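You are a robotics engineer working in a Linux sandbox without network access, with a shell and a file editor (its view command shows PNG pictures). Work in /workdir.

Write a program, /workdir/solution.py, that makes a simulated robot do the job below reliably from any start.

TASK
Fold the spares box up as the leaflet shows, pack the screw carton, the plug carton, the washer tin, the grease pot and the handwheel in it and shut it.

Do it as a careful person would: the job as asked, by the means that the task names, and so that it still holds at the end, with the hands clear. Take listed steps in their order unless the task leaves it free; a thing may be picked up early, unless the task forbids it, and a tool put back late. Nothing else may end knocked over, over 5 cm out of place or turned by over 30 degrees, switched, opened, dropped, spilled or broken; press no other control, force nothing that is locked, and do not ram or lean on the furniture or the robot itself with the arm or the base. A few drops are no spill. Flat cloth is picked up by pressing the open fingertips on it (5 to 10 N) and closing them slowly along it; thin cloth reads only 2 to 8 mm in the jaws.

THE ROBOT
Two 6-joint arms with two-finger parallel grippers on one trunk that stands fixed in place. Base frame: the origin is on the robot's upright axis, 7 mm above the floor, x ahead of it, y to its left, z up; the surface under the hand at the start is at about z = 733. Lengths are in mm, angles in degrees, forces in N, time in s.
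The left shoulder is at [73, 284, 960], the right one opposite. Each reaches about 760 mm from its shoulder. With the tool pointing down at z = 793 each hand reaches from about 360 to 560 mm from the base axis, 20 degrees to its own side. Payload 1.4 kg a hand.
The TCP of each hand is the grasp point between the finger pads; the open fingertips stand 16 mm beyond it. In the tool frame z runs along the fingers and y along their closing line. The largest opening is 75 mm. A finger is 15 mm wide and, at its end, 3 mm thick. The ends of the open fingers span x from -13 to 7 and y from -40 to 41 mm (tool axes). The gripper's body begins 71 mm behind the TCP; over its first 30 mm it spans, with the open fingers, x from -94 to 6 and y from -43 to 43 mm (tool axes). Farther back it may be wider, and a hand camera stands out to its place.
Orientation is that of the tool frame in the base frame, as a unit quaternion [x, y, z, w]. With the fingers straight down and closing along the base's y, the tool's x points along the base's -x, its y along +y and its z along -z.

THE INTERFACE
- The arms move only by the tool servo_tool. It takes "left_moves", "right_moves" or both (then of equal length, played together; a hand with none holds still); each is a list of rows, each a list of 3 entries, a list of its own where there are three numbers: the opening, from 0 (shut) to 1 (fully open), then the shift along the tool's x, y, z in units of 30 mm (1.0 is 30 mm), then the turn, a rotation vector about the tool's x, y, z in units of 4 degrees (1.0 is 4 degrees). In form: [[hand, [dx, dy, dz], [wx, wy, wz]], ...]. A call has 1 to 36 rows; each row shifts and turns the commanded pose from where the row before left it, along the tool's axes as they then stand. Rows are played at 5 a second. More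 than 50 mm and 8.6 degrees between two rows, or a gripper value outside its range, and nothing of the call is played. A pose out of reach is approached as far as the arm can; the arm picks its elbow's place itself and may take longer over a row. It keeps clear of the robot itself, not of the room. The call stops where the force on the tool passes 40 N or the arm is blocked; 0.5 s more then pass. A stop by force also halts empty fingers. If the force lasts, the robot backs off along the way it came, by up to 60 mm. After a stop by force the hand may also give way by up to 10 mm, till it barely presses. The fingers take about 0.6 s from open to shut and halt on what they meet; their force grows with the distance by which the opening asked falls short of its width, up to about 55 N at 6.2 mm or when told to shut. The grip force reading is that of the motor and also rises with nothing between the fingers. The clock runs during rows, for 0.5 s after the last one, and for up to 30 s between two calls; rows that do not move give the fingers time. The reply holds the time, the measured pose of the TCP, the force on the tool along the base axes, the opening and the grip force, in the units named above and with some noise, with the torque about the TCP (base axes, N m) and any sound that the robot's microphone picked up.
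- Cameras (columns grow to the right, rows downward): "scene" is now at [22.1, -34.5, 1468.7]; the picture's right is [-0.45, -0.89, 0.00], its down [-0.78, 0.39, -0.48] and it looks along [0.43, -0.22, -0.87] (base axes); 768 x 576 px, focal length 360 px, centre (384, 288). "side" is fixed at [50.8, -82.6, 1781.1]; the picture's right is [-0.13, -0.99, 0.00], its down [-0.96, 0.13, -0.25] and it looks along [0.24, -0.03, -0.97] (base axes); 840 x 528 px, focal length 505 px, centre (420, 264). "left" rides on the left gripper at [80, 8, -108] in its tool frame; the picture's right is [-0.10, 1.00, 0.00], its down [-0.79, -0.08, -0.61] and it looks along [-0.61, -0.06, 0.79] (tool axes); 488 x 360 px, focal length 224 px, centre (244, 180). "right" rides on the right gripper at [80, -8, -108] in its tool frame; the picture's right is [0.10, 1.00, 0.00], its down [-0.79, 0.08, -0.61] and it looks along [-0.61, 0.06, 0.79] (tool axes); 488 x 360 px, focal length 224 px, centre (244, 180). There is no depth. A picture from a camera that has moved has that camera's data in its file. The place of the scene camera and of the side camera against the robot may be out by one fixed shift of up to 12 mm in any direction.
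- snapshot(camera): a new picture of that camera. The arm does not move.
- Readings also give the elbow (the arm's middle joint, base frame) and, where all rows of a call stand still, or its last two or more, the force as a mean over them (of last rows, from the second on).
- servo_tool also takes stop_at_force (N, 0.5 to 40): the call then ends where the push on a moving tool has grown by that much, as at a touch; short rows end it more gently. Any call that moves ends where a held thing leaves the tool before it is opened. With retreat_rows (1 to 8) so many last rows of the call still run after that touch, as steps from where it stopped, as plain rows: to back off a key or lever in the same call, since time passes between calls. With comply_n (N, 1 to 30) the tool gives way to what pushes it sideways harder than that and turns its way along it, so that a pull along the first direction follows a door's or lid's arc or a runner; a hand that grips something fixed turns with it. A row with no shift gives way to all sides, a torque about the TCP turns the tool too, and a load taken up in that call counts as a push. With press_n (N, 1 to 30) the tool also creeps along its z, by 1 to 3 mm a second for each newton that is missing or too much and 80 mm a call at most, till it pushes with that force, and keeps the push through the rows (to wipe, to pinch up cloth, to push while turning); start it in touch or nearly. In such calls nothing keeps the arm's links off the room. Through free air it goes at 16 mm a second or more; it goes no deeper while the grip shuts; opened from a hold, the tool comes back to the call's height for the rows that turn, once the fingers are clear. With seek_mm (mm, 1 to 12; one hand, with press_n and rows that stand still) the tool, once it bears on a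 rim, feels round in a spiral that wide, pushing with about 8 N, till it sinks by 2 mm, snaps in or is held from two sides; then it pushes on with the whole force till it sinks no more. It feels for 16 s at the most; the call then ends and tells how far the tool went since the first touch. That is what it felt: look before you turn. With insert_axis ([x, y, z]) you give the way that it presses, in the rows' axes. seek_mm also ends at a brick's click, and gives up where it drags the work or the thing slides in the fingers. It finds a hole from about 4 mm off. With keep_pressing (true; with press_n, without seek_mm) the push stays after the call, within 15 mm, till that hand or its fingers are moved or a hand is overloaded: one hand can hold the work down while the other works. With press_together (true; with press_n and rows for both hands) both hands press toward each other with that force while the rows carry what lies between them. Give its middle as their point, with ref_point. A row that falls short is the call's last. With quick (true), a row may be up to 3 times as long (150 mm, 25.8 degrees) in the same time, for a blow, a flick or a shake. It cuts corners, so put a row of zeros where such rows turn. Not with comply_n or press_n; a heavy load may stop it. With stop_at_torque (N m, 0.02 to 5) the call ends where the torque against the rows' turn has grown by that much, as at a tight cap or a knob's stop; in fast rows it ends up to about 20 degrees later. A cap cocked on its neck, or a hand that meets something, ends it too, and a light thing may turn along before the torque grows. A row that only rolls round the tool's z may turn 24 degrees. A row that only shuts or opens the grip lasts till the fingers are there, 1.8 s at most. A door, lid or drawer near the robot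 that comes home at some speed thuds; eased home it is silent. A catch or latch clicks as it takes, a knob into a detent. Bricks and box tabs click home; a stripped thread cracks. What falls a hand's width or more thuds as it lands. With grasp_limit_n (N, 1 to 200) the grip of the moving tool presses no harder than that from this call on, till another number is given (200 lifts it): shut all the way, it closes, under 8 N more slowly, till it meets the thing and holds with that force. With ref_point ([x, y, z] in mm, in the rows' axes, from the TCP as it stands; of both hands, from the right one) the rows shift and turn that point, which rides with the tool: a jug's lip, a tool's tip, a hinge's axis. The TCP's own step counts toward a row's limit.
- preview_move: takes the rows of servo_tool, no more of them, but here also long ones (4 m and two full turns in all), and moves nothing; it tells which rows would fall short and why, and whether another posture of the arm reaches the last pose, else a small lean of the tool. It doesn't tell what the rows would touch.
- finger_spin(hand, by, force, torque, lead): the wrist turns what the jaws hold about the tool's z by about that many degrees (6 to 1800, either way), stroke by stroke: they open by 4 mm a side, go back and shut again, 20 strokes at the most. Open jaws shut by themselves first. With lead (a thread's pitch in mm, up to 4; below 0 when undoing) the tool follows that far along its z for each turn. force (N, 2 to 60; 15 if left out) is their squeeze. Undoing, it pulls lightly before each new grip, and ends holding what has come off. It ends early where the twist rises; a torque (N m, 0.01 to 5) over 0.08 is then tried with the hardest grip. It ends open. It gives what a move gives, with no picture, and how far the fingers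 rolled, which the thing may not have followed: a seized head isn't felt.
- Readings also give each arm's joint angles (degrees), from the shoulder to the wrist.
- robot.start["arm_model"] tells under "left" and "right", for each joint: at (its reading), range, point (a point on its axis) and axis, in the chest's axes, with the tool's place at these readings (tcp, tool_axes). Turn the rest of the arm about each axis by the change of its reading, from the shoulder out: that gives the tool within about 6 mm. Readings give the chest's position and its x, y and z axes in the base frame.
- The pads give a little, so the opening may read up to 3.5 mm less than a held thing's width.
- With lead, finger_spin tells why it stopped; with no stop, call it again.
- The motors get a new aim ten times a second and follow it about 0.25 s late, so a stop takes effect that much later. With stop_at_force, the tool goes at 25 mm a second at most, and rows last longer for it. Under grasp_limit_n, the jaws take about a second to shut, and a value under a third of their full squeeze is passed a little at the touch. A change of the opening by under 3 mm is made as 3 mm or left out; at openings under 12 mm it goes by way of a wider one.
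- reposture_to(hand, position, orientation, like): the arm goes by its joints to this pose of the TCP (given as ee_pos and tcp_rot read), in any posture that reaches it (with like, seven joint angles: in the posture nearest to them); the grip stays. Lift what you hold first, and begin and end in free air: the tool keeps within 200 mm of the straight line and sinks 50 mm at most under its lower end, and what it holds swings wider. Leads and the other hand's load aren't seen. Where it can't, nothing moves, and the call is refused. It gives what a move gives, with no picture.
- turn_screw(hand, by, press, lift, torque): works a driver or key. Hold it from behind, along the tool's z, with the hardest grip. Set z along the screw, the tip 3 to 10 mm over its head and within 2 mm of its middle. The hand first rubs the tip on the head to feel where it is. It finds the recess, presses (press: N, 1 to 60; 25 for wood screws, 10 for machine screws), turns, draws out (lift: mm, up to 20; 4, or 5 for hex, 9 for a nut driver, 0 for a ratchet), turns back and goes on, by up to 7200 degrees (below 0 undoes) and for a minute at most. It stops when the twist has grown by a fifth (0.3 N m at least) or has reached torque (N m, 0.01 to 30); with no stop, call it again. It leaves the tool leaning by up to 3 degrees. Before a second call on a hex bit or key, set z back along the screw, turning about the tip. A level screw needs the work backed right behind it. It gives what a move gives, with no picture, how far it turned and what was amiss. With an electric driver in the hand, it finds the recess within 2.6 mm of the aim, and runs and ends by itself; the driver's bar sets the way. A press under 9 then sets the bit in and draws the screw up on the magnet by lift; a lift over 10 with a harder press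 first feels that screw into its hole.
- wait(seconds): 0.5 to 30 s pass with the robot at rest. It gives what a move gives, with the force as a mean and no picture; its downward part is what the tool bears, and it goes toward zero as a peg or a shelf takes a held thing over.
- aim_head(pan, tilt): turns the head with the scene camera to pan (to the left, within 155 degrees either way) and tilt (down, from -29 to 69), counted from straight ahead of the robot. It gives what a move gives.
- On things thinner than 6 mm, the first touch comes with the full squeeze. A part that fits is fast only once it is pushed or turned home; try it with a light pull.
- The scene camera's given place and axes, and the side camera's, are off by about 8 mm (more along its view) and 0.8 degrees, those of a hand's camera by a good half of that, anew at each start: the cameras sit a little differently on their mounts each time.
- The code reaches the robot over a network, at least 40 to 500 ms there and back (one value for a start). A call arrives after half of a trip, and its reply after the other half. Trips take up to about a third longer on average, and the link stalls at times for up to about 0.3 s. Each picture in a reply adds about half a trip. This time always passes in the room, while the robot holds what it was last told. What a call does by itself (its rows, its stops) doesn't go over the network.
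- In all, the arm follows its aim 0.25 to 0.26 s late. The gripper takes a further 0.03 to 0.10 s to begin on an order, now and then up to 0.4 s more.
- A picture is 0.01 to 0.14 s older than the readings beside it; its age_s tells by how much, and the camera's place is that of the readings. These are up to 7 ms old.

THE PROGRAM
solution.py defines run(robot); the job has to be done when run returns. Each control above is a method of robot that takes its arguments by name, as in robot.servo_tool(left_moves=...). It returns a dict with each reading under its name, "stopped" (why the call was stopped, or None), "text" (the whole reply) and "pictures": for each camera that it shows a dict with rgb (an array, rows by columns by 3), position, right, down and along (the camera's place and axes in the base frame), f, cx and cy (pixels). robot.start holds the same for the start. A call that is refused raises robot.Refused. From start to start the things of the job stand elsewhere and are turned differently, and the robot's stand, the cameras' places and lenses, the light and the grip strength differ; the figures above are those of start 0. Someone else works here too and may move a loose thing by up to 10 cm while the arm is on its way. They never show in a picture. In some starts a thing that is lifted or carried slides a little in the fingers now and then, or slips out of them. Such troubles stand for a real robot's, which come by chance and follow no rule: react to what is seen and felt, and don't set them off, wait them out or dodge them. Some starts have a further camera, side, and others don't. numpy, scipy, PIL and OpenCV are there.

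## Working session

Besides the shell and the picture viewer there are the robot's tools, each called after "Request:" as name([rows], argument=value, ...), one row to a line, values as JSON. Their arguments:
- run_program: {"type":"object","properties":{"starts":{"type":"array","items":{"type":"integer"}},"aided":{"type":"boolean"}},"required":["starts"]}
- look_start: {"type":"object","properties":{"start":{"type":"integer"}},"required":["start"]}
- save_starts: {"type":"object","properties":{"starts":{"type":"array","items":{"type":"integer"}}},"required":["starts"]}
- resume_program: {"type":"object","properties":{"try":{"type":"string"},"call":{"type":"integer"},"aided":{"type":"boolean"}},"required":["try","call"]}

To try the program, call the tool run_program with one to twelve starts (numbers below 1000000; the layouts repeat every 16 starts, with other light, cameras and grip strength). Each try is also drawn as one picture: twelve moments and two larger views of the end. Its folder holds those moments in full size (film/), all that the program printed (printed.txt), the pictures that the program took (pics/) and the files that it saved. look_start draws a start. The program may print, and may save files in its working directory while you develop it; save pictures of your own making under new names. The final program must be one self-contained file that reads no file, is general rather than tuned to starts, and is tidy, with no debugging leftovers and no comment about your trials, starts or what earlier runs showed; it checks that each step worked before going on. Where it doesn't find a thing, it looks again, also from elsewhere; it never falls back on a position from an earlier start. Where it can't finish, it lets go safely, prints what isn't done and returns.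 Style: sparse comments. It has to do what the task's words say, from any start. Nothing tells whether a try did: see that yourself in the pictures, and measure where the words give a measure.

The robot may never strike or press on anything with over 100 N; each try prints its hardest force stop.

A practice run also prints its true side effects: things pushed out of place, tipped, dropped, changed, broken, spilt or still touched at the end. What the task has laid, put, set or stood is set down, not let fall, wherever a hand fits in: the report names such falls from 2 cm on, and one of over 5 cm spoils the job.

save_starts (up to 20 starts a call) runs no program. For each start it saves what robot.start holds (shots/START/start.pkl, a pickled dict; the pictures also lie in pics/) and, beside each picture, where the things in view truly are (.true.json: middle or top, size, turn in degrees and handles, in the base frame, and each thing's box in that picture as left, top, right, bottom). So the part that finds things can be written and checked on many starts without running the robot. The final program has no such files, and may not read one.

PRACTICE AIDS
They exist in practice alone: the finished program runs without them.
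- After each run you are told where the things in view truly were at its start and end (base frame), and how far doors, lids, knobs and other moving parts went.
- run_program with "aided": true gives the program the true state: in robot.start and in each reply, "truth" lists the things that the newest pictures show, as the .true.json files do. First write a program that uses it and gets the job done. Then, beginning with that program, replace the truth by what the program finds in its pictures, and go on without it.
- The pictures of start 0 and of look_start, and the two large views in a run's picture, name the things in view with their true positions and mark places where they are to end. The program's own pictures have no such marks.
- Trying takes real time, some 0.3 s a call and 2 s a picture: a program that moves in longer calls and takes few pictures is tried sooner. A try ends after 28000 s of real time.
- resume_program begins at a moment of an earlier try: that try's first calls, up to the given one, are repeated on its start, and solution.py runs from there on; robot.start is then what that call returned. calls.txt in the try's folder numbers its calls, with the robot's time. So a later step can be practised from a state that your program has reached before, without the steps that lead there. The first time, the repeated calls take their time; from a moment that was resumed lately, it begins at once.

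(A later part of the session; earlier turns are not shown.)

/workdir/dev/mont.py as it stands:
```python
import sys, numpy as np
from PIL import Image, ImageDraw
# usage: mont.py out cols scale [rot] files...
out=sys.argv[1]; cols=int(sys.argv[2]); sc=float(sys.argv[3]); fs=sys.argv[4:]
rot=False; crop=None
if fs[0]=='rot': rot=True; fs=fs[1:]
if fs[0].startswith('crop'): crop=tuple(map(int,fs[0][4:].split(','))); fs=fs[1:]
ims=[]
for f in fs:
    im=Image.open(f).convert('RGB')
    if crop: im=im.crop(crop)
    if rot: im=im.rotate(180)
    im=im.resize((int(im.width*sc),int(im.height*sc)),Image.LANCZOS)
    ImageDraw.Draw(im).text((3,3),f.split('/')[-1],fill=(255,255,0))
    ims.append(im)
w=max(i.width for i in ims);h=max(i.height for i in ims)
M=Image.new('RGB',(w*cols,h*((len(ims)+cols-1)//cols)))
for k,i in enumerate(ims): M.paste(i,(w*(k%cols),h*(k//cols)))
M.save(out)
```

```bash
cd /workdir; cat > dev/lib0.py <<'EOF'
import numpy as np
from scipy.spatial.transform import Rotation as Rot
np.set_printoptions(precision=1, suppress=True, linewidth=200)

HANDS = ("left", "right")
SIDE = {"left": 1.0, "right": -1.0}
DOWN = np.diag([-1.0, 1.0, -1.0])
Q_LOW = np.array([-148.0, -88, 2, -88, 2, -118])
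Q_HIGH = np.array([173.0, 118, 175, 88, 178, 118])


def rot(axis, deg):
    axis = np.asarray(axis, float)
    return Rot.from_rotvec(axis / np.linalg.norm(axis) * np.radians(deg)).as_matrix()


def rz(deg):
    return rot((0, 0, 1), deg)


def ori(yaw=0, pitch=0, roll=0):
    return Rot.from_euler('ZYX', [yaw, -pitch, roll], degrees=True).as_matrix() @ DOWN


def ik(hand, p, R):
    """Joint angles for a pose of the TCP, or None where the arm is too short."""
    s = SIDE[hand]
    w = np.asarray(p, float) - 166.2 * R[:, 2] - 44.0 * R[:, 0] - (60.0, 300.0 * s, 960.0)
    pan = np.arctan2(w[1], w[0])
    c, n = np.cos(pan), np.sin(pan)
    L = np.array([[c, n, 0], [-n, c, 0], [0, 0, 1]]) @ R
    z = L[:, 2]
    swing = np.arcsin(np.clip(z[1], -1, 1))
    dip = np.arctan2(-z[2], z[0])
    if dip < -np.pi / 2:
        dip += 2 * np.pi
    roll = np.arctan2(L[1, 0], L[1, 1])
    r = np.hypot(w[0], w[1]) - 20.0 - 74.0 * np.cos(dip)
    h = w[2] + 74.0 * np.sin(dip)
    upper, fore, kink = 264.0, np.hypot(245.0, 60.0), np.arctan2(60.0, 245.0)
    d = np.hypot(r, h)
    cos_bend = (d * d - upper ** 2 - fore ** 2) / (2 * upper * fore)
    if abs(cos_bend) > 1:
        return None
    bend = np.arccos(cos_bend)
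    q2 = np.arctan2(r, h) - np.arctan2(fore * np.sin(bend), upper + fore * cos_bend)
    q3 = bend + kink
    q4 = dip - q2 - (q3 - np.pi / 2)
    return np.degrees([-s * pan, q2, q3, q4, np.pi / 2 + s * swing, -s * roll])


def margin(hand, p, R):
    q = ik(hand, p, R)
    if q is None:
        return -99.0
    return min((q - Q_LOW).min(), (Q_HIGH - q).min(), q[2] - 20.0)
EOF
python3 -c "
import sys; sys.path.insert(0,'dev')
from lib0 import *
import pickle
for s in (0,5):
  d=pickle.load(open(f'shots/{s}/start.pkl','rb'))
  for h in HANDS: print(ik(h,d[h+'_ee_pos'],Rot.from_quat(d[h+'_tcp_rot']).as_matrix()),d[h+'_joint angles'])
print(ik('left',[398.5,56.6,998.2],Rot.from_quat([0.003, 0.89, -0.005, 0.456]).as_matrix()),[46.5, 2.7, 0.0, 110.1, 23.0, 125.5, 31.2])
for roll in (0,90,-90):
  R=ori(-70,90)@rz(roll); print(ik('left',[250,-30,1230],R))
"
cat dev/lib0.py > solution.py; cat >> solution.py <<'EOF'
def run(robot):
    S={'r':robot.start}
    def pose(h):
        r=S['r']; return np.array(r[h+'_ee_pos']),Rot.from_quat(r[h+'_tcp_rot']).as_matrix()
    cmd={h:pose(h) for h in('left','right')}
    def go(h,p,R,g=1):
        p0,R0=cmd[h]; p=np.array(p,float)
        w=Rot.from_matrix(R0.T@R).as_rotvec()
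        n=int(max(np.linalg.norm(p-p0)/30,np.degrees(np.linalg.norm(w))/7,3))+1
        rows=[]
        for i in range(n):
            Ri=R0@Rot.from_rotvec(w*i/n).as_matrix()
            rows.append([g,(Ri.T@(p-p0)/n/30).tolist(),(np.degrees(w)/n/4).tolist()])
        S['r']=r=robot.servo_tool(**{h+'_moves':rows})
        cmd[h]=(p,R)
        q,Q=pose(h)
        print(h,p,q-p,np.degrees(Rot.from_matrix(Q@R.T).as_rotvec()),r['stopped'],r['t'],list(r['pictures']),r[h+'_ft_force'],[k for k in r if k not in robot.start])
        return r
    snap=lambda c: robot.snapshot(camera=c)
    for p in ([330,-150,870],[330,0,870],[330,220,870]):
        go('left',p,ori(0,-10)); snap('left')
    go('left',[330,200,1100],ori(0,30))
    go('right',[330,-150,850],ori(0,-10)); snap('right')
    go('right',[330,-150,790],ori(0,-10)); snap('right')
    go('right',[300,-370,950],ori(0,0))
    robot.aim_head(pan=0,tilt=55)
    for roll,g in ((0,1),(0,0),(90,0),(-90,1)):
        go('left',[230,-50,1230],ori(-80,90)@rz(roll),g); snap('scene'); snap('side')
EOF
```

```text
[51.  30.6 73.3 75.7 90.3 50.7] [51.1, 30.5, 0.0, 73.4, 75.7, 90.3, 50.8]
[-15.6  -1.9 114.8  66.9  89.6 -16.5] [-15.7, -2.0, 0.0, 114.8, 66.9, 89.5, -16.5]
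[13.8 10.  88.5 80.9 90.3 13.8] [13.8, 10.0, 0.0, 88.5, 80.9, 90.3, 13.7]
[-27.6   5.3 103.8  71.1  90.7 -27.7] [-27.6, 5.4, 0.0, 103.6, 71.2, 90.7, -27.7]
[ 46.5   2.7 110.1  23.  125.5  31.3] [46.5, 2.7, 0.0, 110.1, 23.0, 125.5, 31.2]
[ 52.5 -25.9 112.    3.9  72.5  -0. ]
[ 64.1 -30.2 124.4  -4.2  84.1 -90. ]
[ 42.3 -24.3 121.4  -7.1  62.3  90. ]
```

Request:
run_program(starts=[0])

```text
start 0: the program ran to its end; ended at 34 s after 25 calls; force stops 0; side effects: none; picture: runs/003_start0/film.png
truly, at the start (base frame, mm): spares box middle [368.0, -37.0, 734.0], turned -4.0 degrees; screw carton middle [322.0, -375.0, 744.0], turned 122.0 degrees; spares box inside top [368.0, -36.0, 736.0], turned -4.0 degrees; plug carton middle [238.0, -275.0, 744.0], turned -54.0 degrees; washer tin middle [456.0, -385.0, 743.0], turned 40.0 degrees; grease pot middle [239.0, -363.0, 745.0], turned 86.0 degrees; handwheel middle [570.0, -415.0, 745.0], turned -75.0 degrees; spares box left side middle [242.0, -28.0, 734.0], turned to 0.0 degrees (shut 90.0, open 0.0); spares box left back ear middle [251.0, 88.0, 734.0], turned to 0.0 degrees (shut 90.0, open 0.0); spares box left front ear middle [233.0, -145.0, 734.0], turned to -0.0 degrees (shut 90.0, open 0.0); spares box back wall middle [377.0, 79.0, 734.0], turned to -0.0 degrees (shut 90.0, open 0.0); spares box front wall middle [359.0, -153.0, 734.0], turned to -0.0 degrees (shut 90.0, open 0.0); spares box inner wall middle [355.0, -208.0, 734.0], turned to 0.0 degrees (shut 90.0, open 0.0); spares box wall top middle [357.0, -181.0, 734.0], turned to -0.0 degrees (shut 90.0, open 0.0); spares box left lid wing middle [269.0, 201.0, 734.0], turned to 0.0 degrees (shut 90.0, open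 0.0); spares box right side middle [494.0, -47.0, 734.0], turned to 0.0 degrees (shut 90.0, open 0.0)
truly, at the end (base frame, mm): spares box middle [368.0, -37.0, 734.0], turned -4.0 degrees; screw carton middle [322.0, -375.0, 744.0], turned 122.0 degrees; spares box inside top [368.0, -36.0, 736.0], turned -4.0 degrees; plug carton middle [238.0, -275.0, 744.0], turned -54.0 degrees; washer tin middle [456.0, -385.0, 743.0], turned 40.0 degrees; grease pot middle [239.0, -363.0, 745.0], turned 86.0 degrees; handwheel middle [570.0, -415.0, 745.0], turned -75.0 degrees; spares box inner wall middle [355.0, -208.0, 734.0], turned to 0.0 degrees (shut 90.0, open 0.0); spares box wall top middle [357.0, -181.0, 734.0], turned to -0.0 degrees (shut 90.0, open 0.0); spares box front wall middle [359.0, -153.0, 734.0], turned to -0.0 degrees (shut 90.0, open 0.0); spares box left front ear middle [233.0, -145.0, 734.0], turned to -0.0 degrees (shut 90.0, open 0.0); spares box right front ear middle [484.0, -164.0, 734.0], turned to -0.0 degrees (shut 90.0, open 0.0); spares box left side middle [242.0, -28.0, 734.0], turned to 0.0 degrees (shut 90.0, open 0.0); spares box right side middle [494.0, -47.0, 734.0], turned to 0.0 degrees (shut 90.0, open 0.0)
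truly, parts that move: spares box left side turns from 90 (shut) to 0 (open) degrees: 0 at the start, 0 to 0 on the way, 0 at the end; spares box left back ear turns from 90 (shut) to 0 (open) degrees: 0 at the start, 0 to 0 on the way, 0 at the end; spares box left front ear turns from 90 (shut) to 0 (open) degrees: -0 at the start, -0 to -0 on the way, -0 at the end; spares box back wall turns from 90 (shut) to 0 (open) degrees: -0 at the start, -0 to -0 on the way, -0 at the end; spares box front wall turns from 90 (shut) to 0 (open) degrees: -0 at the start, -0 to -0 on the way, -0 at the end; spares box inner wall turns from 90 (shut) to 0 (open) degrees: 0 at the start, 0 to 0 on the way, 0 at the end; spares box wall top turns from 90 (shut) to 0 (open) degrees: -0 at the start, -0 to -0 on the way, -0 at the end; spares box left lid wing turns from 90 (shut) to 0 (open) degrees: 0 at the start, 0 to 0 on the way, 0 at the end
left [ 330. -150.  870.] [-27.1  66.4  38.2] [-0.3 -5.8  0. ] None 1.4 [] [-1.4, 1.8, -0.3] ['left hand out of reach, approached as far as the arm can', "left joints allow a turn about the tool's z of"]
left [330.   0. 870.] [-28.6  61.7  31.5] [-0.1 -4.7  0.4] None 3.6 [] [2.9, -2.2, 1.0] ["left joints allow a turn about the tool's z of"]
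left [330. 220. 870.] [-27.2  61.   33.1] [-0.6 -4.6 -0.1] None 6.1 [] [2.2, -0.6, 0.1] ["left joints allow a turn about the tool's z of"]
left [ 330.  200. 1100.] [-47.1  65.7  28.8] [-0.1 -4.4 -0. ] None 8.6 [] [0.5, -0.7, -0.9] ["left joints allow a turn about the tool's z of"]
right [ 330. -150.  850.] [ 0.5 -3.   1. ] [ 0.  -0.7  0. ] None 11.1 [] [-4.3, -2.5, -0.6] ["right joints allow a turn about the tool's z of"]
right [ 330. -150.  790.] [4.7 0.  4.4] [ 0.1 -1.1 -0. ] None 12.8 [] [-0.1, 0.4, 0.5] ["right joints allow a turn about the tool's z of"]
right [ 300. -370.  950.] [-2.4  1.  -6.5] [0.2 0.8 0. ] None 15.8 [] [-2.1, 2.3, -2.5] ["right joints allow a turn about the tool's z of"]
left [ 230.  -50. 1230.] [-58.8  66.1  26.2] [-0.3 -4.7  0.6] None 20.7 [] [0.9, 0.4, 1.8] ["left joints allow a turn about the tool's z of"]
left [ 230.  -50. 1230.] [-60.5  65.3  26.3] [-0.4 -5.   0. ] None 23.1 [] [-0.1, 0.5, 0.8] ['left_mean force', 'right_mean force', "left joints allow a turn about the tool's z of"]
left [ 230.  -50. 1230.] [-59.7  65.8  24. ] [ 0.2 -4.5 -0.1] None 27.0 [] [0.4, -0.6, 2.1] ["left joints allow a turn about the tool's z of"]
left [ 230.  -50. 1230.] [-59.4  63.9  25.3] [ 0.2 -5.2  0.1] None 33.4 [] [0.2, -1.5, 1.4] ["left joints allow a turn about the tool's z of"]
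```

```bash
cd /workdir; P=runs/003_start0/pics; ls $P/*.png | xargs -n1 basename | tr '\n' ' '; python3 dev/mont.py v/a.png 2 1.6 $(ls $P/*_left.png | tail -3) $(ls $P/*_right.png | tail -2);  python3 dev/mont.py v/b.png 2 2 crop100,100,500,400 $(ls $P/*_scene.png | tail -4)
```

```text
000_left.png 000_right.png 000_scene.png 000_side.png 002_left.png 004_left.png 007_left.png 011_right.png 013_right.png 018_scene.png 019_side.png 021_scene.png 022_side.png 024_scene.png 025_side.png 028_scene.png 029_side.png 
```

View /workdir/v/a.png

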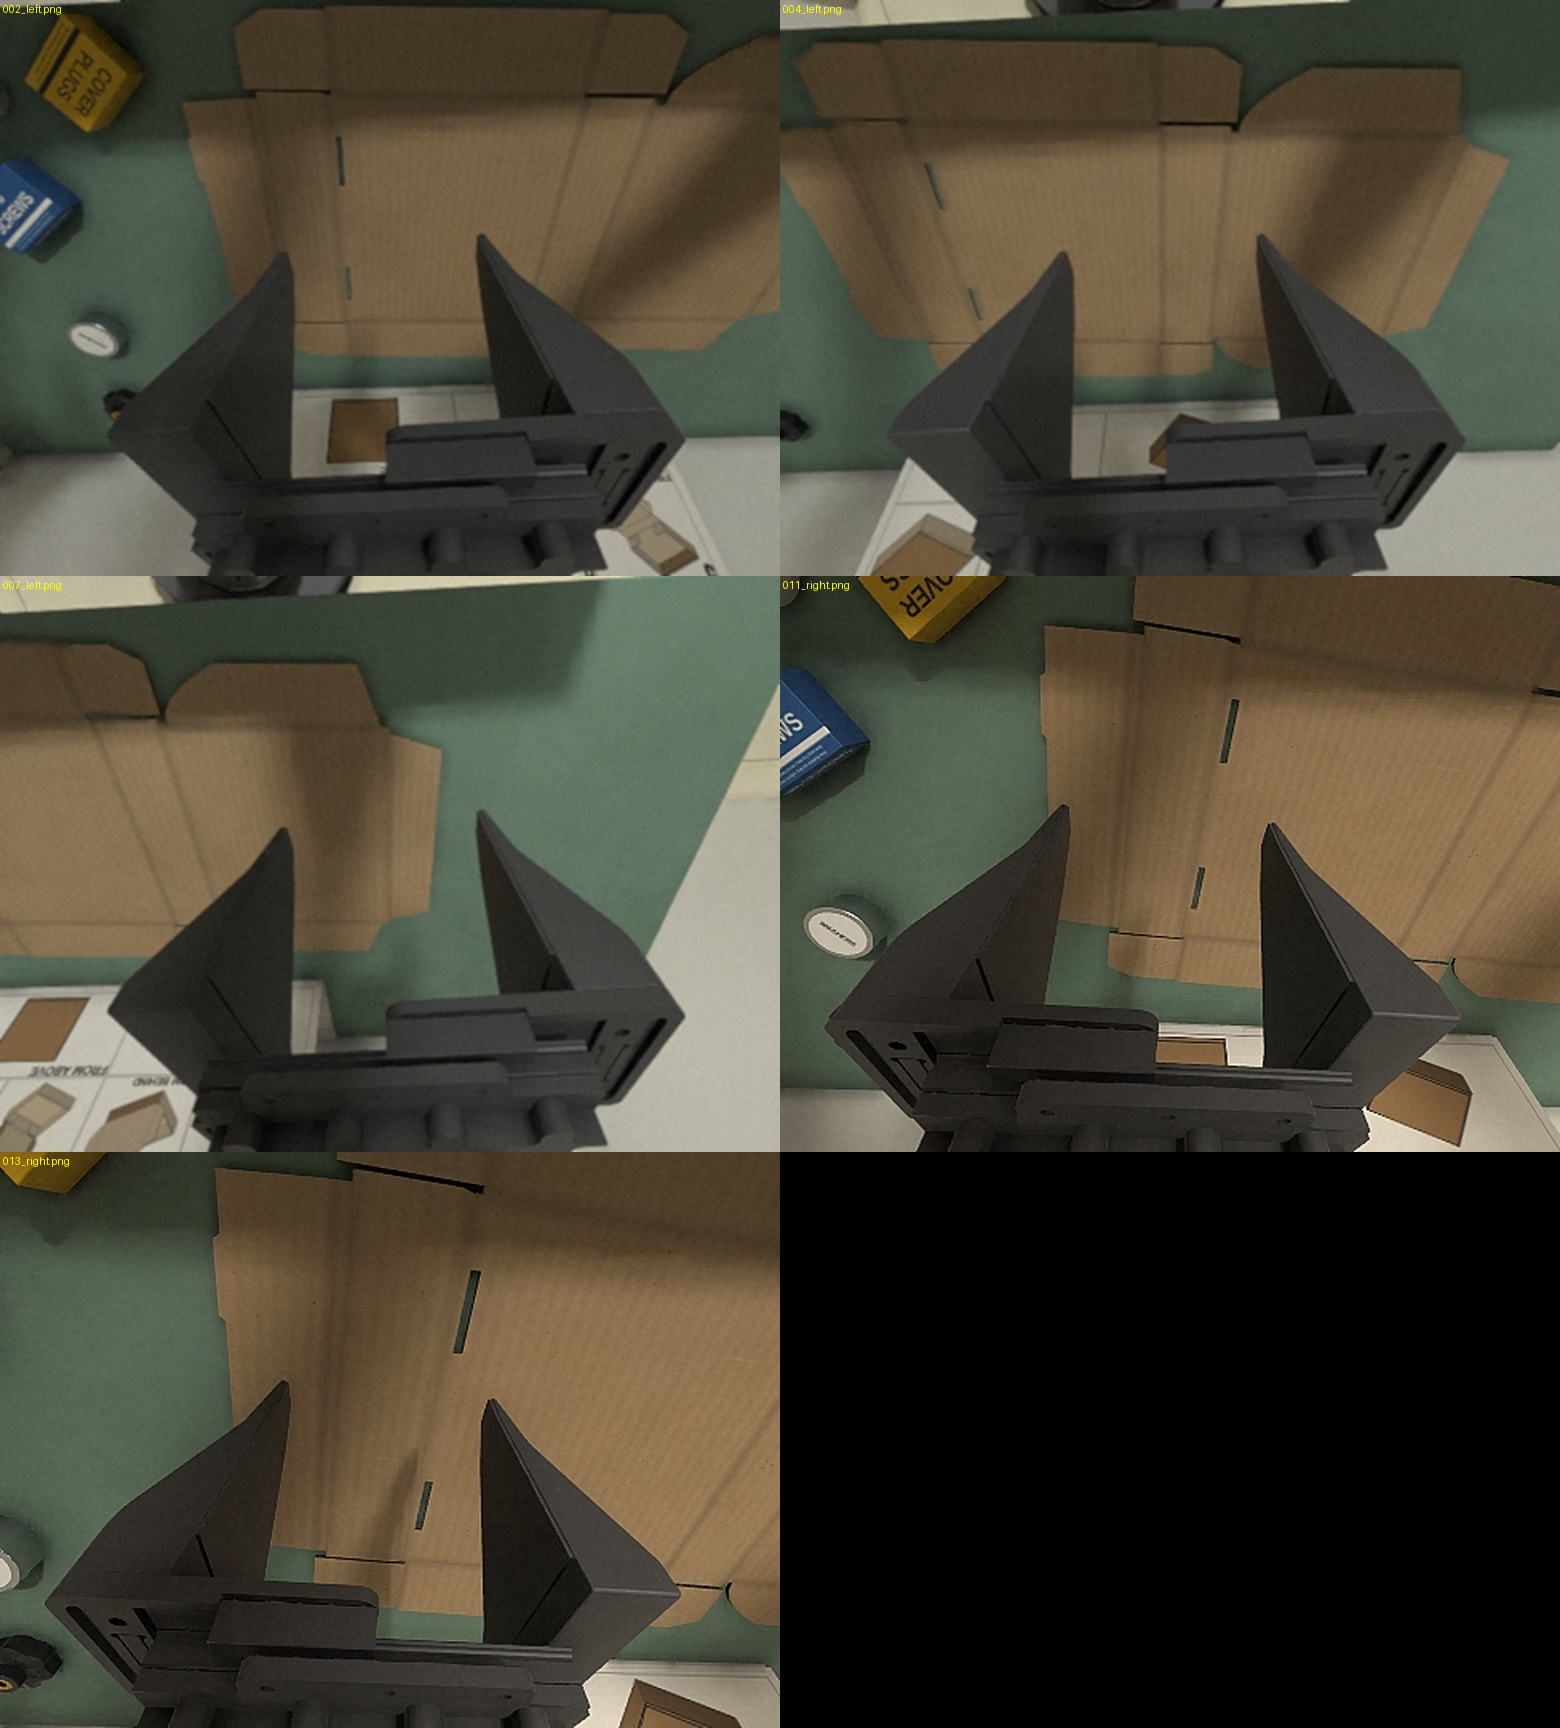

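View /workdir/v/b.png

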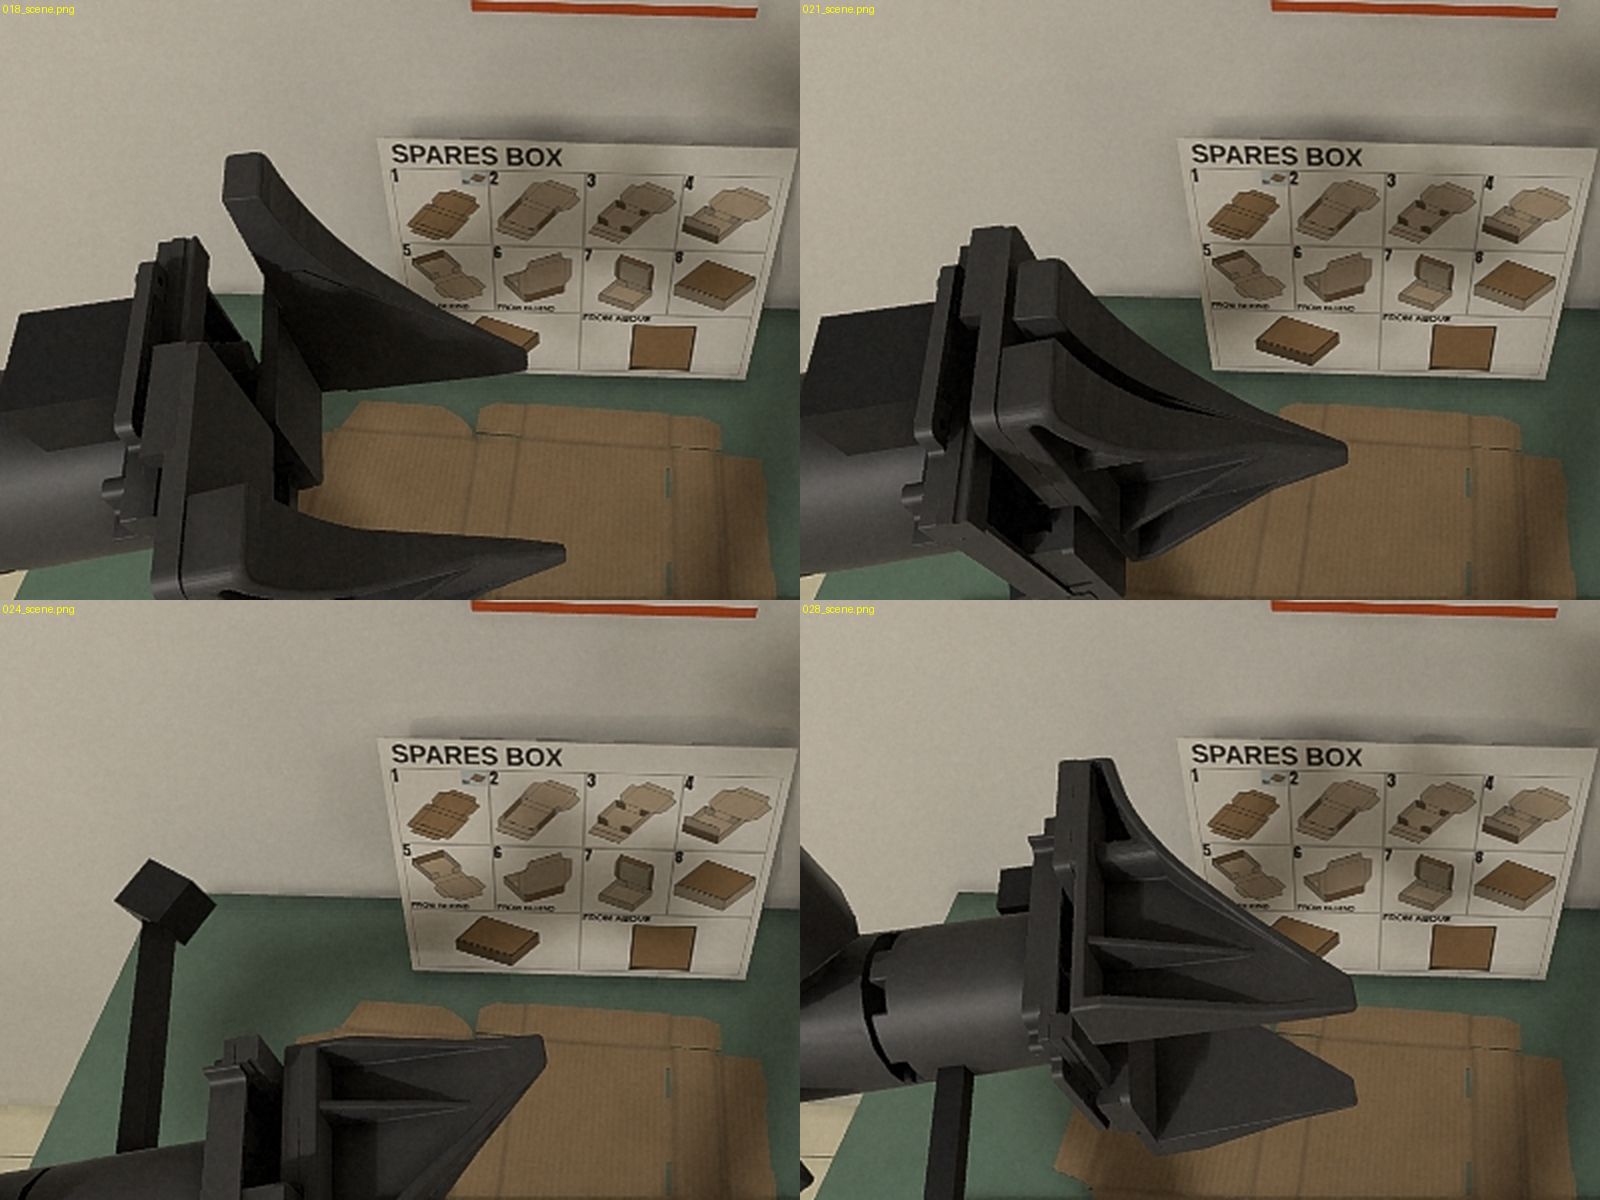

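```bash
cd /workdir; cat > dev/ut.py <<'EOF'
import json, numpy as np, cv2, glob, pickle
from PIL import Image
from scipy.spatial.transform import Rotation as Rot
np.set_printoptions(precision=1, suppress=True, linewidth=200)
def load(f):
    f=f.replace('.png','')
    d=json.load(open(f+'.json'))
    for k in('position','right','down','along'): d[k]=np.array(d[k])
    d['rgb']=np.array(Image.open(f+'.png').convert('RGB'))
    return d
def truth(s):
    T={}
    for f in glob.glob(f'/workdir/shots/{s}/pics/*.true.json'):
        for t in json.load(open(f))['things']: T[t['name']]=t
    return T
EOF
cat > dev/t1.py <<'EOF'
from ut import *
C=np.array([80,8,-108.]);M=np.array([[-0.10,1,0],[-.79,-.08,-.61],[-.61,-.06,.79]])
for uv in [(280,253),(290,256),(110,435),(190,430),(252,290),(478,236),(487,236),(685,440),(605,415),(632,360),(520,275)]:
    d=M.T@np.array([(uv[0]/1.6-244)/223.6,(uv[1]/1.6-180)/223.6,1]); print(uv,C+d*(6-80)/d[0])
# rough PnP of a view with the whole blank
p=load('/workdir/runs/003_start0/pics/004_left')
uv=np.array([(882,41),(1156,44),(1160,123),(906,119),(1236,126),(1163,343),(1213,342),(1461,135)],float); uv[:,0]-=780; uv/=1.6
X=np.array([(-150.5,-88,0),(-150.5,88,0),(-101.5,91,0),(-101.5,-91,0),(-100,141,0),(101.5,91.5,0),(101,141,0),(-96,314,0)],float)
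K=np.array([[223.6,0,244],[0,223.6,180],[0,0,1]])
ok,r,t=cv2.solvePnP(X,uv,K,None)
print(cv2.projectPoints(X,r,t,K,None)[0][:,0]-uv)
s=2.5
ys,xs=np.meshgrid(np.arange(-220,380,1/s),np.arange(-170,170,1/s))
G=np.stack([xs,ys,0*xs],-1).reshape(-1,3)
m=cv2.projectPoints(G,r,t,K,None)[0].reshape(*xs.shape,2).astype('f4')-.5
im=cv2.remap(p['rgb'],m[...,0],m[...,1],cv2.INTER_CUBIC); im=np.clip(im*1.5,0,255).astype('u1')
for y in range(-200,380,50): cv2.putText(im,str(y),(int((y+220)*s),10),0,.4,(255,255,0)); 
for y in range(-200,380,50):
  for x in range(-150,170,50): cv2.circle(im,(int((y+220)*s),int((x+170)*s)),1,(255,255,0))
Image.fromarray(im).save('/workdir/v/a.png')
EOF
cd dev; python3 t1.py
```

```text
(280, 253) [  6.  -45.2  17.3]
(290, 256) [  6.  -40.3  14.2]
(110, 435) [  6.  -67.8 -61.4]
(190, 430) [  6.  -47.6 -61.3]
(252, 290) [  6.  -49.5  -6.9]
(478, 236) [ 6.  36.  17.1]
(487, 236) [ 6.  39.4 16.5]
(685, 440) [  6.   60.5 -69.8]
(605, 415) [  6.   47.8 -63.4]
(632, 360) [  6.  61. -49.]
(520, 275) [  6.   44.6 -10.7]
[[ 0.3 -1.6]
 [ 1.  -1.2]
 [ 1.5  0.7]
 [ 0.1  2.1]
 [-3.1  0.6]
 [ 0.2 -0. ]
 [-0.6  0.1]
 [ 0.3 -0.4]]
```

View /workdir/v/a.png

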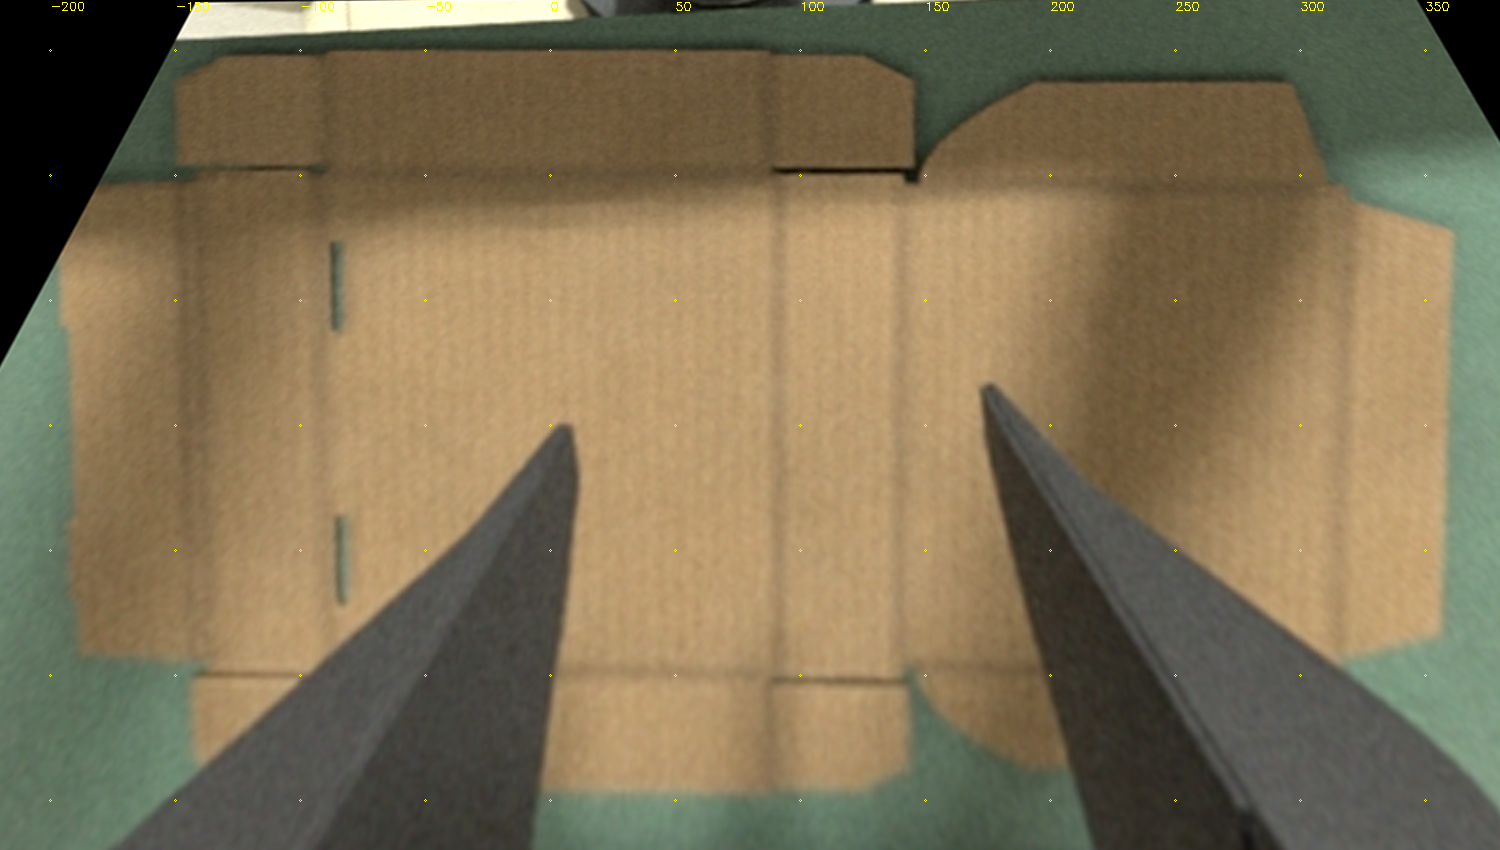

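```bash
cd /workdir/dev; cat > vis0.py <<'EOF'
import numpy as np, cv2
from scipy.spatial.transform import Rotation as Rot
from scipy.optimize import least_squares
from scipy.ndimage import map_coordinates
HALF=[(0,-192),(38,-192),(40,-195),(70,-195),(72,-192),(96,-192),(97,-146),(139,-146),(149,-128),(149,-89),(150.5,-88),(150.5,88),(149,89),(149,126),(139,144.5),(104,144.5),(97,147),(110,156),(122,168),(131,181),(138,194),(138,297),(97,311),(96,317),(91,319),(80,359),(0,359)]
def outline(half=HALF,step=5.):
    P=np.array(list(half)+[(-x,y) for x,y in half[-2:0:-1]],float)
    pts=[];nr=[];ids=[]
    for i in range(len(P)):
        a,b=P[i],P[(i+1)%len(P)];L=np.linalg.norm(b-a)
        if L<10: continue
        d=(b-a)/L
        for t in np.linspace(3,L-3,max(2,int(L/step))):
            pts.append(np.r_[a+d*t,0]);nr.append([d[1],-d[0],0]);ids.append(min(i,len(P)-1-i))
    return np.array(pts),np.array(nr),np.array(ids)
def camR(p): 
    M=np.array([p['right'],p['down'],p['along']],float).T
    u,_,v=np.linalg.svd(M);return u@v
def proj(p,C,R,X):
    Y=(X-C)@R
    z=np.maximum(Y[...,2],1e-3)
    return np.stack([Y[...,0]/z*p['f']+p['cx']-.5,Y[...,1]/z*p['f']+p['cy']-.5],-1)
def fit(p,C,R,model,ranges=(25,14,8,4,3)):
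    """camera pose in the box frame (z=0 on the card's top)"""
    X0,N,ids=model
    im=cv2.GaussianBlur(p['rgb'].astype('f4'),(0,0),.8)
    F=np.log((im[...,0]+4)/(im[...,1]+4))
    H,W=F.shape
    for rg in ranges:
        X=X0.copy(); X[:,2]=np.where(((C-X0)*N).sum(1)>0,-3,0)
        u=proj(p,C,R,X); tg=proj(p,C,R,X+np.cross([0,0,1],N))-u; tg/=np.linalg.norm(tg,axis=1)[:,None]+1e-9
        n=np.c_[-tg[:,1],tg[:,0]]; n*=np.sign(((proj(p,C,R,X+N)-u)*n).sum(1))[:,None]
        s=np.arange(-rg-3,rg+3.01,.5)
        Q=u[:,None]+n[:,None]*s[None,:,None]
        v=map_coordinates(F,[Q[...,1],Q[...,0]],order=1,cval=0)
        a=v[:,:-12];b=v[:,12:]; g=(v[:,4:-8]-v[:,8:-4])*((a>.12)&(b<-.08))
        k=g.argmax(1);r=np.arange(len(k));ok=(g[r,k]>.1)&(k>0)&(k<g.shape[1]-1)
        g0=v[:,4:-8]-v[:,8:-4];k=np.clip(k,1,g.shape[1]-2)
        l,c,m=g0[r,k-1],g0[r,k],g0[r,k+1]
        off=s[k+6]+.5*np.clip(.5*(l-m)/(l-2*c+m-1e-9),-1,1)
        T=u+n*off[:,None]
        def res(x): return ((proj(p,C+x[:3],Rot.from_rotvec(x[3:]/300).as_matrix()@R,X[ok])-T[ok])*n[ok]).sum(1)
        o=least_squares(lambda x:np.r_[res(x),x*.03],np.zeros(6),loss='cauchy',f_scale=rg/5)
        e=np.full(len(X),np.nan); e[ok]=res(o.x)
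        C=C+o.x[:3];R=Rot.from_rotvec(o.x[3:]/300).as_matrix()@R
    sc=((proj(p,C,R,X+N)-proj(p,C,R,X))*n).sum(1)
    return C,R,e,sc
EOF
cat > t2.py <<'EOF'
from ut import *; from vis0 import *
from lib0 import rz
M=outline()
for s in range(16):
    T=truth(s); b=T['spares box']; Rb=rz(b['yaw']); c=np.array(b['centre'])+[0,0,1.5]
    for cam in('left','right','scene'):
        p=load(f'../shots/{s}/pics/000_{cam}'); p['rgb']=pickle.load(open(f'../shots/{s}/start.pkl','rb'))['pictures'][cam]['rgb']
        C0=Rb.T@(p['position']-c);R0=Rb.T@camR(p)
        C,R,e,sc=fit(p,C0,R0,M)
        print(s,cam,np.isfinite(e).sum(),'%.2f'%np.nanmedian(abs(e)),Rb@(C-C0),Rb@np.degrees(Rot.from_matrix(R@R0.T).as_rotvec()),end=' | ')
    print()
EOF
python3 t2.py 2>/dev/null
```

```text
0 left 254 0.23 [ 5.7 -0.9 -1.9] [0.8 0.2 2.2] | 0 right 117 0.18 [13.2  5.5 -6.3] [ 1.9  0.6 -1.2] | 0 scene 267 0.18 [ 9.5 -4.5  6.6] [-0.4  0.9  0.5] | 
1 left 172 0.11 [-19.4 -20.6 -17.6] [-3.7 -7.4  4.3] | 1 right 131 0.11 [-4.  -2.  -5.7] [ 1.6 -1.   1.1] | 1 scene 172 0.18 [19.9  4.5 -1.3] [-1.  -0.1  1.1] | 
2 left 82 0.24 [ 5.3 -0.4 -6.1] [-0.2  0.7  2.6] | 2 right 126 0.12 [-10.    6.9  -7.6] [-0.6 -2.3 -0.3] | 2 scene 158 0.10 [9.7 1.2 0.1] [-0.7  0.5 -0.3] | 
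3 left 145 0.15 [5.9 3.6 2.7] [ 1.3 -0.2 -0.4] | 3 right 110 0.09 [ -2.   12.2 -17.1] [ 1.2 -4.7 -0.9] | 3 scene 134 0.11 [-3.2 -7.2 20.5] [0.7 0.4 0.5] | 
4 left 137 0.16 [ 7.3 -6.8  0.3] [ 5.1  0.8 -1.1] | 4 right 111 0.11 [-3.2  6.8  2.6] [-0.8  0.8 -1.6] | 4 scene 107 0.15 [-3.3 -9.3  3. ] [0.8 0.2 0.6] | 
5 left 137 0.09 [ 6.5  1.4 -0.8] [1.8 3.3 0.9] | 5 right 18 0.11 [ 340.3 -135.9 -306.4] [ 42.1 119.1 -12.5] | 5 scene 165 0.10 [  8.2 -14.7  -0.3] [0.2 0.6 0. ] | 
6 left 150 0.19 [ 4.6  4.7 -3.4] [ 1.5  0.4 -2.4] | 6 right 115 0.14 [7.7 6.7 0.8] [ 1.4  2.5 -4.9] | 6 scene 145 0.10 [  4.3 -10.8   3.6] [0.8 0.8 1.2] | 
7 left 108 0.44 [2.5 1.9 1.4] [-0.2  3.2 -0.4] | 7 right 80 0.13 [-13.3   4.5 -30.3] [ 4.3 -6.9  0.7] | 7 scene 174 0.12 [-17.1 -11.3   4.7] [ 1.4 -0.3 -0.6] | 
8 left 148 0.16 [-1.5  1.4  0.2] [ 0.2  0.6 -1. ] | 8 right 17 0.40 [-237.3  323.7 -191.1] [-50.6 -41.9 -10.8] | 8 scene 126 0.12 [  3.8 -13.6  -9.8] [1.1 0.2 0.3] | 
9 left 147 0.21 [-4.6 -3.2 -6.4] [ 0.7 -1.2  0.3] | 9 right 116 0.13 [ 0.7 -0.1 -2.5] [-1.   0.6  1.1] | 9 scene 139 0.09 [  4.2 -14.1   7.8] [ 0.5 -0.5  1.2] | 
10 left 142 0.22 [ 6.4 13.8  0.1] [-0.1  0.3 -2.3] | 10 right 85 0.18 [ 0.9 -1.8 -9.8] [-0.1  0.   3.3] | 10 scene 103 0.18 [-17.6 -20.7  13.2] [ 1.3 -2.2 -0. ] | 
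11 left 176 0.15 [ 3.8  1.  -1.5] [2.7 0.5 2.6] | 11 right 120 0.10 [ 1.4 -1.7 -0.9] [-0.8  4.1  2.5] | 11 scene 149 0.19 [ 4.  14.4 13.2] [-1.1  0.4  0.3] | 
12 left 158 0.12 [-17.7 -21.2  -1.5] [-0.9 -5.3  8. ] | 12 right 99 0.12 [ -6.9   2.4 -19.2] [ 0.7 -3.9 -0.9] | 12 scene 161 0.19 [-8.8 27.2  0.7] [-0.7  0.5 -0.9] | 
13 left 147 0.12 [-1.5 -6.1 -7. ] [ 0.2 -2.5 -1.9] | 13 right 0 nan [0. 0. 0.] [0. 0. 0.] | 13 scene 155 0.15 [ 7.1 -8.  -7.9] [ 1.1 -0.2  0.4] | 
14 left 140 0.16 [  1.2  -8.1 -16.6] [-1.1  0.8  4.1] | 14 right 122 0.18 [-7.   6.4 -7.8] [ 0.9 -5.4  1.3] | 14 scene 173 0.21 [14.5  2.1  0.8] [-0.6  0.4  0.3] | 
15 left 144 0.13 [16.3 -8.6 -2.9] [5.  3.7 4.8] | 15 right 95 0.10 [ 4.9  1.4 -7. ] [-3.5 -0.4  1.7] | 15 scene 113 0.17 [  5.2 -18.9  -2.2] [1.4 0.3 0.3] | 
```

```bash
cd /workdir/dev; cat >> lib0.py <<'EOF'


def frames(hand, q):
    """Points on the six joint axes, the axes, and the pose of the TCP."""
    s = SIDE[hand]
    R = rz(-s * q[0])
    points = [np.array([60.0, 300.0 * s, 960.0])]
    axes = [np.array([0, 0, -s]), R[:, 1], R[:, 1], R[:, 1]]
    for link, turn in (((20.0, 0, 0), q[1]), ((0, 0, 264.0), q[2] - 90), ((245.0, 0, 60.0), q[3])):
        points.append(points[-1] + R @ link)
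        R = R @ rot((0, 1, 0), turn)
    points += [points[-1] + 74.0 * R[:, 0]] * 2
    axes.append(s * R[:, 2])
    R = R @ rz(s * (q[4] - 90))
    axes.append(-s * R[:, 0])
    R = R @ rot((1, 0, 0), -s * q[5]) @ np.array([[0, 0, 1.0], [0, 1, 0], [-1, 0, 0]])
    return np.array(points), np.array(axes), points[-1] + R @ (44.0, 0, 166.2), R


def fk(hand, q):
    return frames(hand, q)[2:]
EOF
cat lib0.py > ../solution.py; cat >> ../solution.py <<'EOF'
import pickle
def run(robot):
    S={'r':robot.start}
    def pose(h):
        r=S['r']; return np.array(r[h+'_ee_pos']),Rot.from_quat(r[h+'_tcp_rot']).as_matrix()
    cmd={h:pose(h) for h in('left','right')}
    log=[]
    def go(h,p,R,g=1):
        p0,R0=cmd[h]; q0=ik(h,p0,R0); q1=ik(h,p,R)
        n=int(max(np.abs(q1-q0).sum()/9,3))+1
        rows=[]
        for i in range(1,n+1):
            p1,R1=fk(h,q0+(q1-q0)*i/n)
            rows.append([g,(R0.T@(p1-p0)/30).tolist(),(np.degrees(Rot.from_matrix(R0.T@R1).as_rotvec())/4).tolist()])
            p0,R0=p1,R1
        for k in range(0,n,36):
            S['r']=r=robot.servo_tool(**{h+'_moves':rows[k:k+36]})
        cmd[h]=(p0,R0)
        pic=robot.snapshot(camera=h)
        log.append(dict(h=h,q0=q0,q1=q1,r=r,pic=pic,g=g))
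        x=[k for k in r if k not in robot.start and 'allow' not in k]
        if x or r['stopped']: print(h,r['stopped'],x)
        return r
    T={t['name']:t for t in robot.start['truth']}
    c=np.array(T['spares box']['centre'])
    rng=np.random.default_rng(0)
    go('right',[280,-330,1000],ori(0,0))
    for h in HANDS:
        k=0
        while k<22:
            R=ori(rng.uniform(-110,110),rng.uniform(-35,35),rng.uniform(-35,35))
            p=c+[rng.uniform(-60,60),rng.uniform(-140,30),rng.uniform(70,230)]
            cam=p+R@[80,0,-108]; d=R@[-.35,0,.93]; hit=cam+d*(c[2]-cam[2])/d[2]
            if margin(h,p,R)<8 or np.linalg.norm(hit-c)>110 or cam[0]<200: continue
            W=frames(h,ik(h,p,R))[0][3]
            if (W-c)[:2]@[.7,.7]>110 or W[0]<230: continue
            go(h,p,R,1 if k%4 else 0.); k+=1
        go(h,[250,300*SIDE[h],1050],ori(0,10))
    pickle.dump((T,log),open('cal.pkl','wb'))
EOF
python3 -c "
from lib0 import *
q=np.array([20,10,100,40,70,33.])
for h in HANDS: print(ik(h,*fk(h,q)))"
```

```text
[ 20.  10. 100.  40.  70.  33.]
[ 20.  10. 100.  40.  70.  33.]
```

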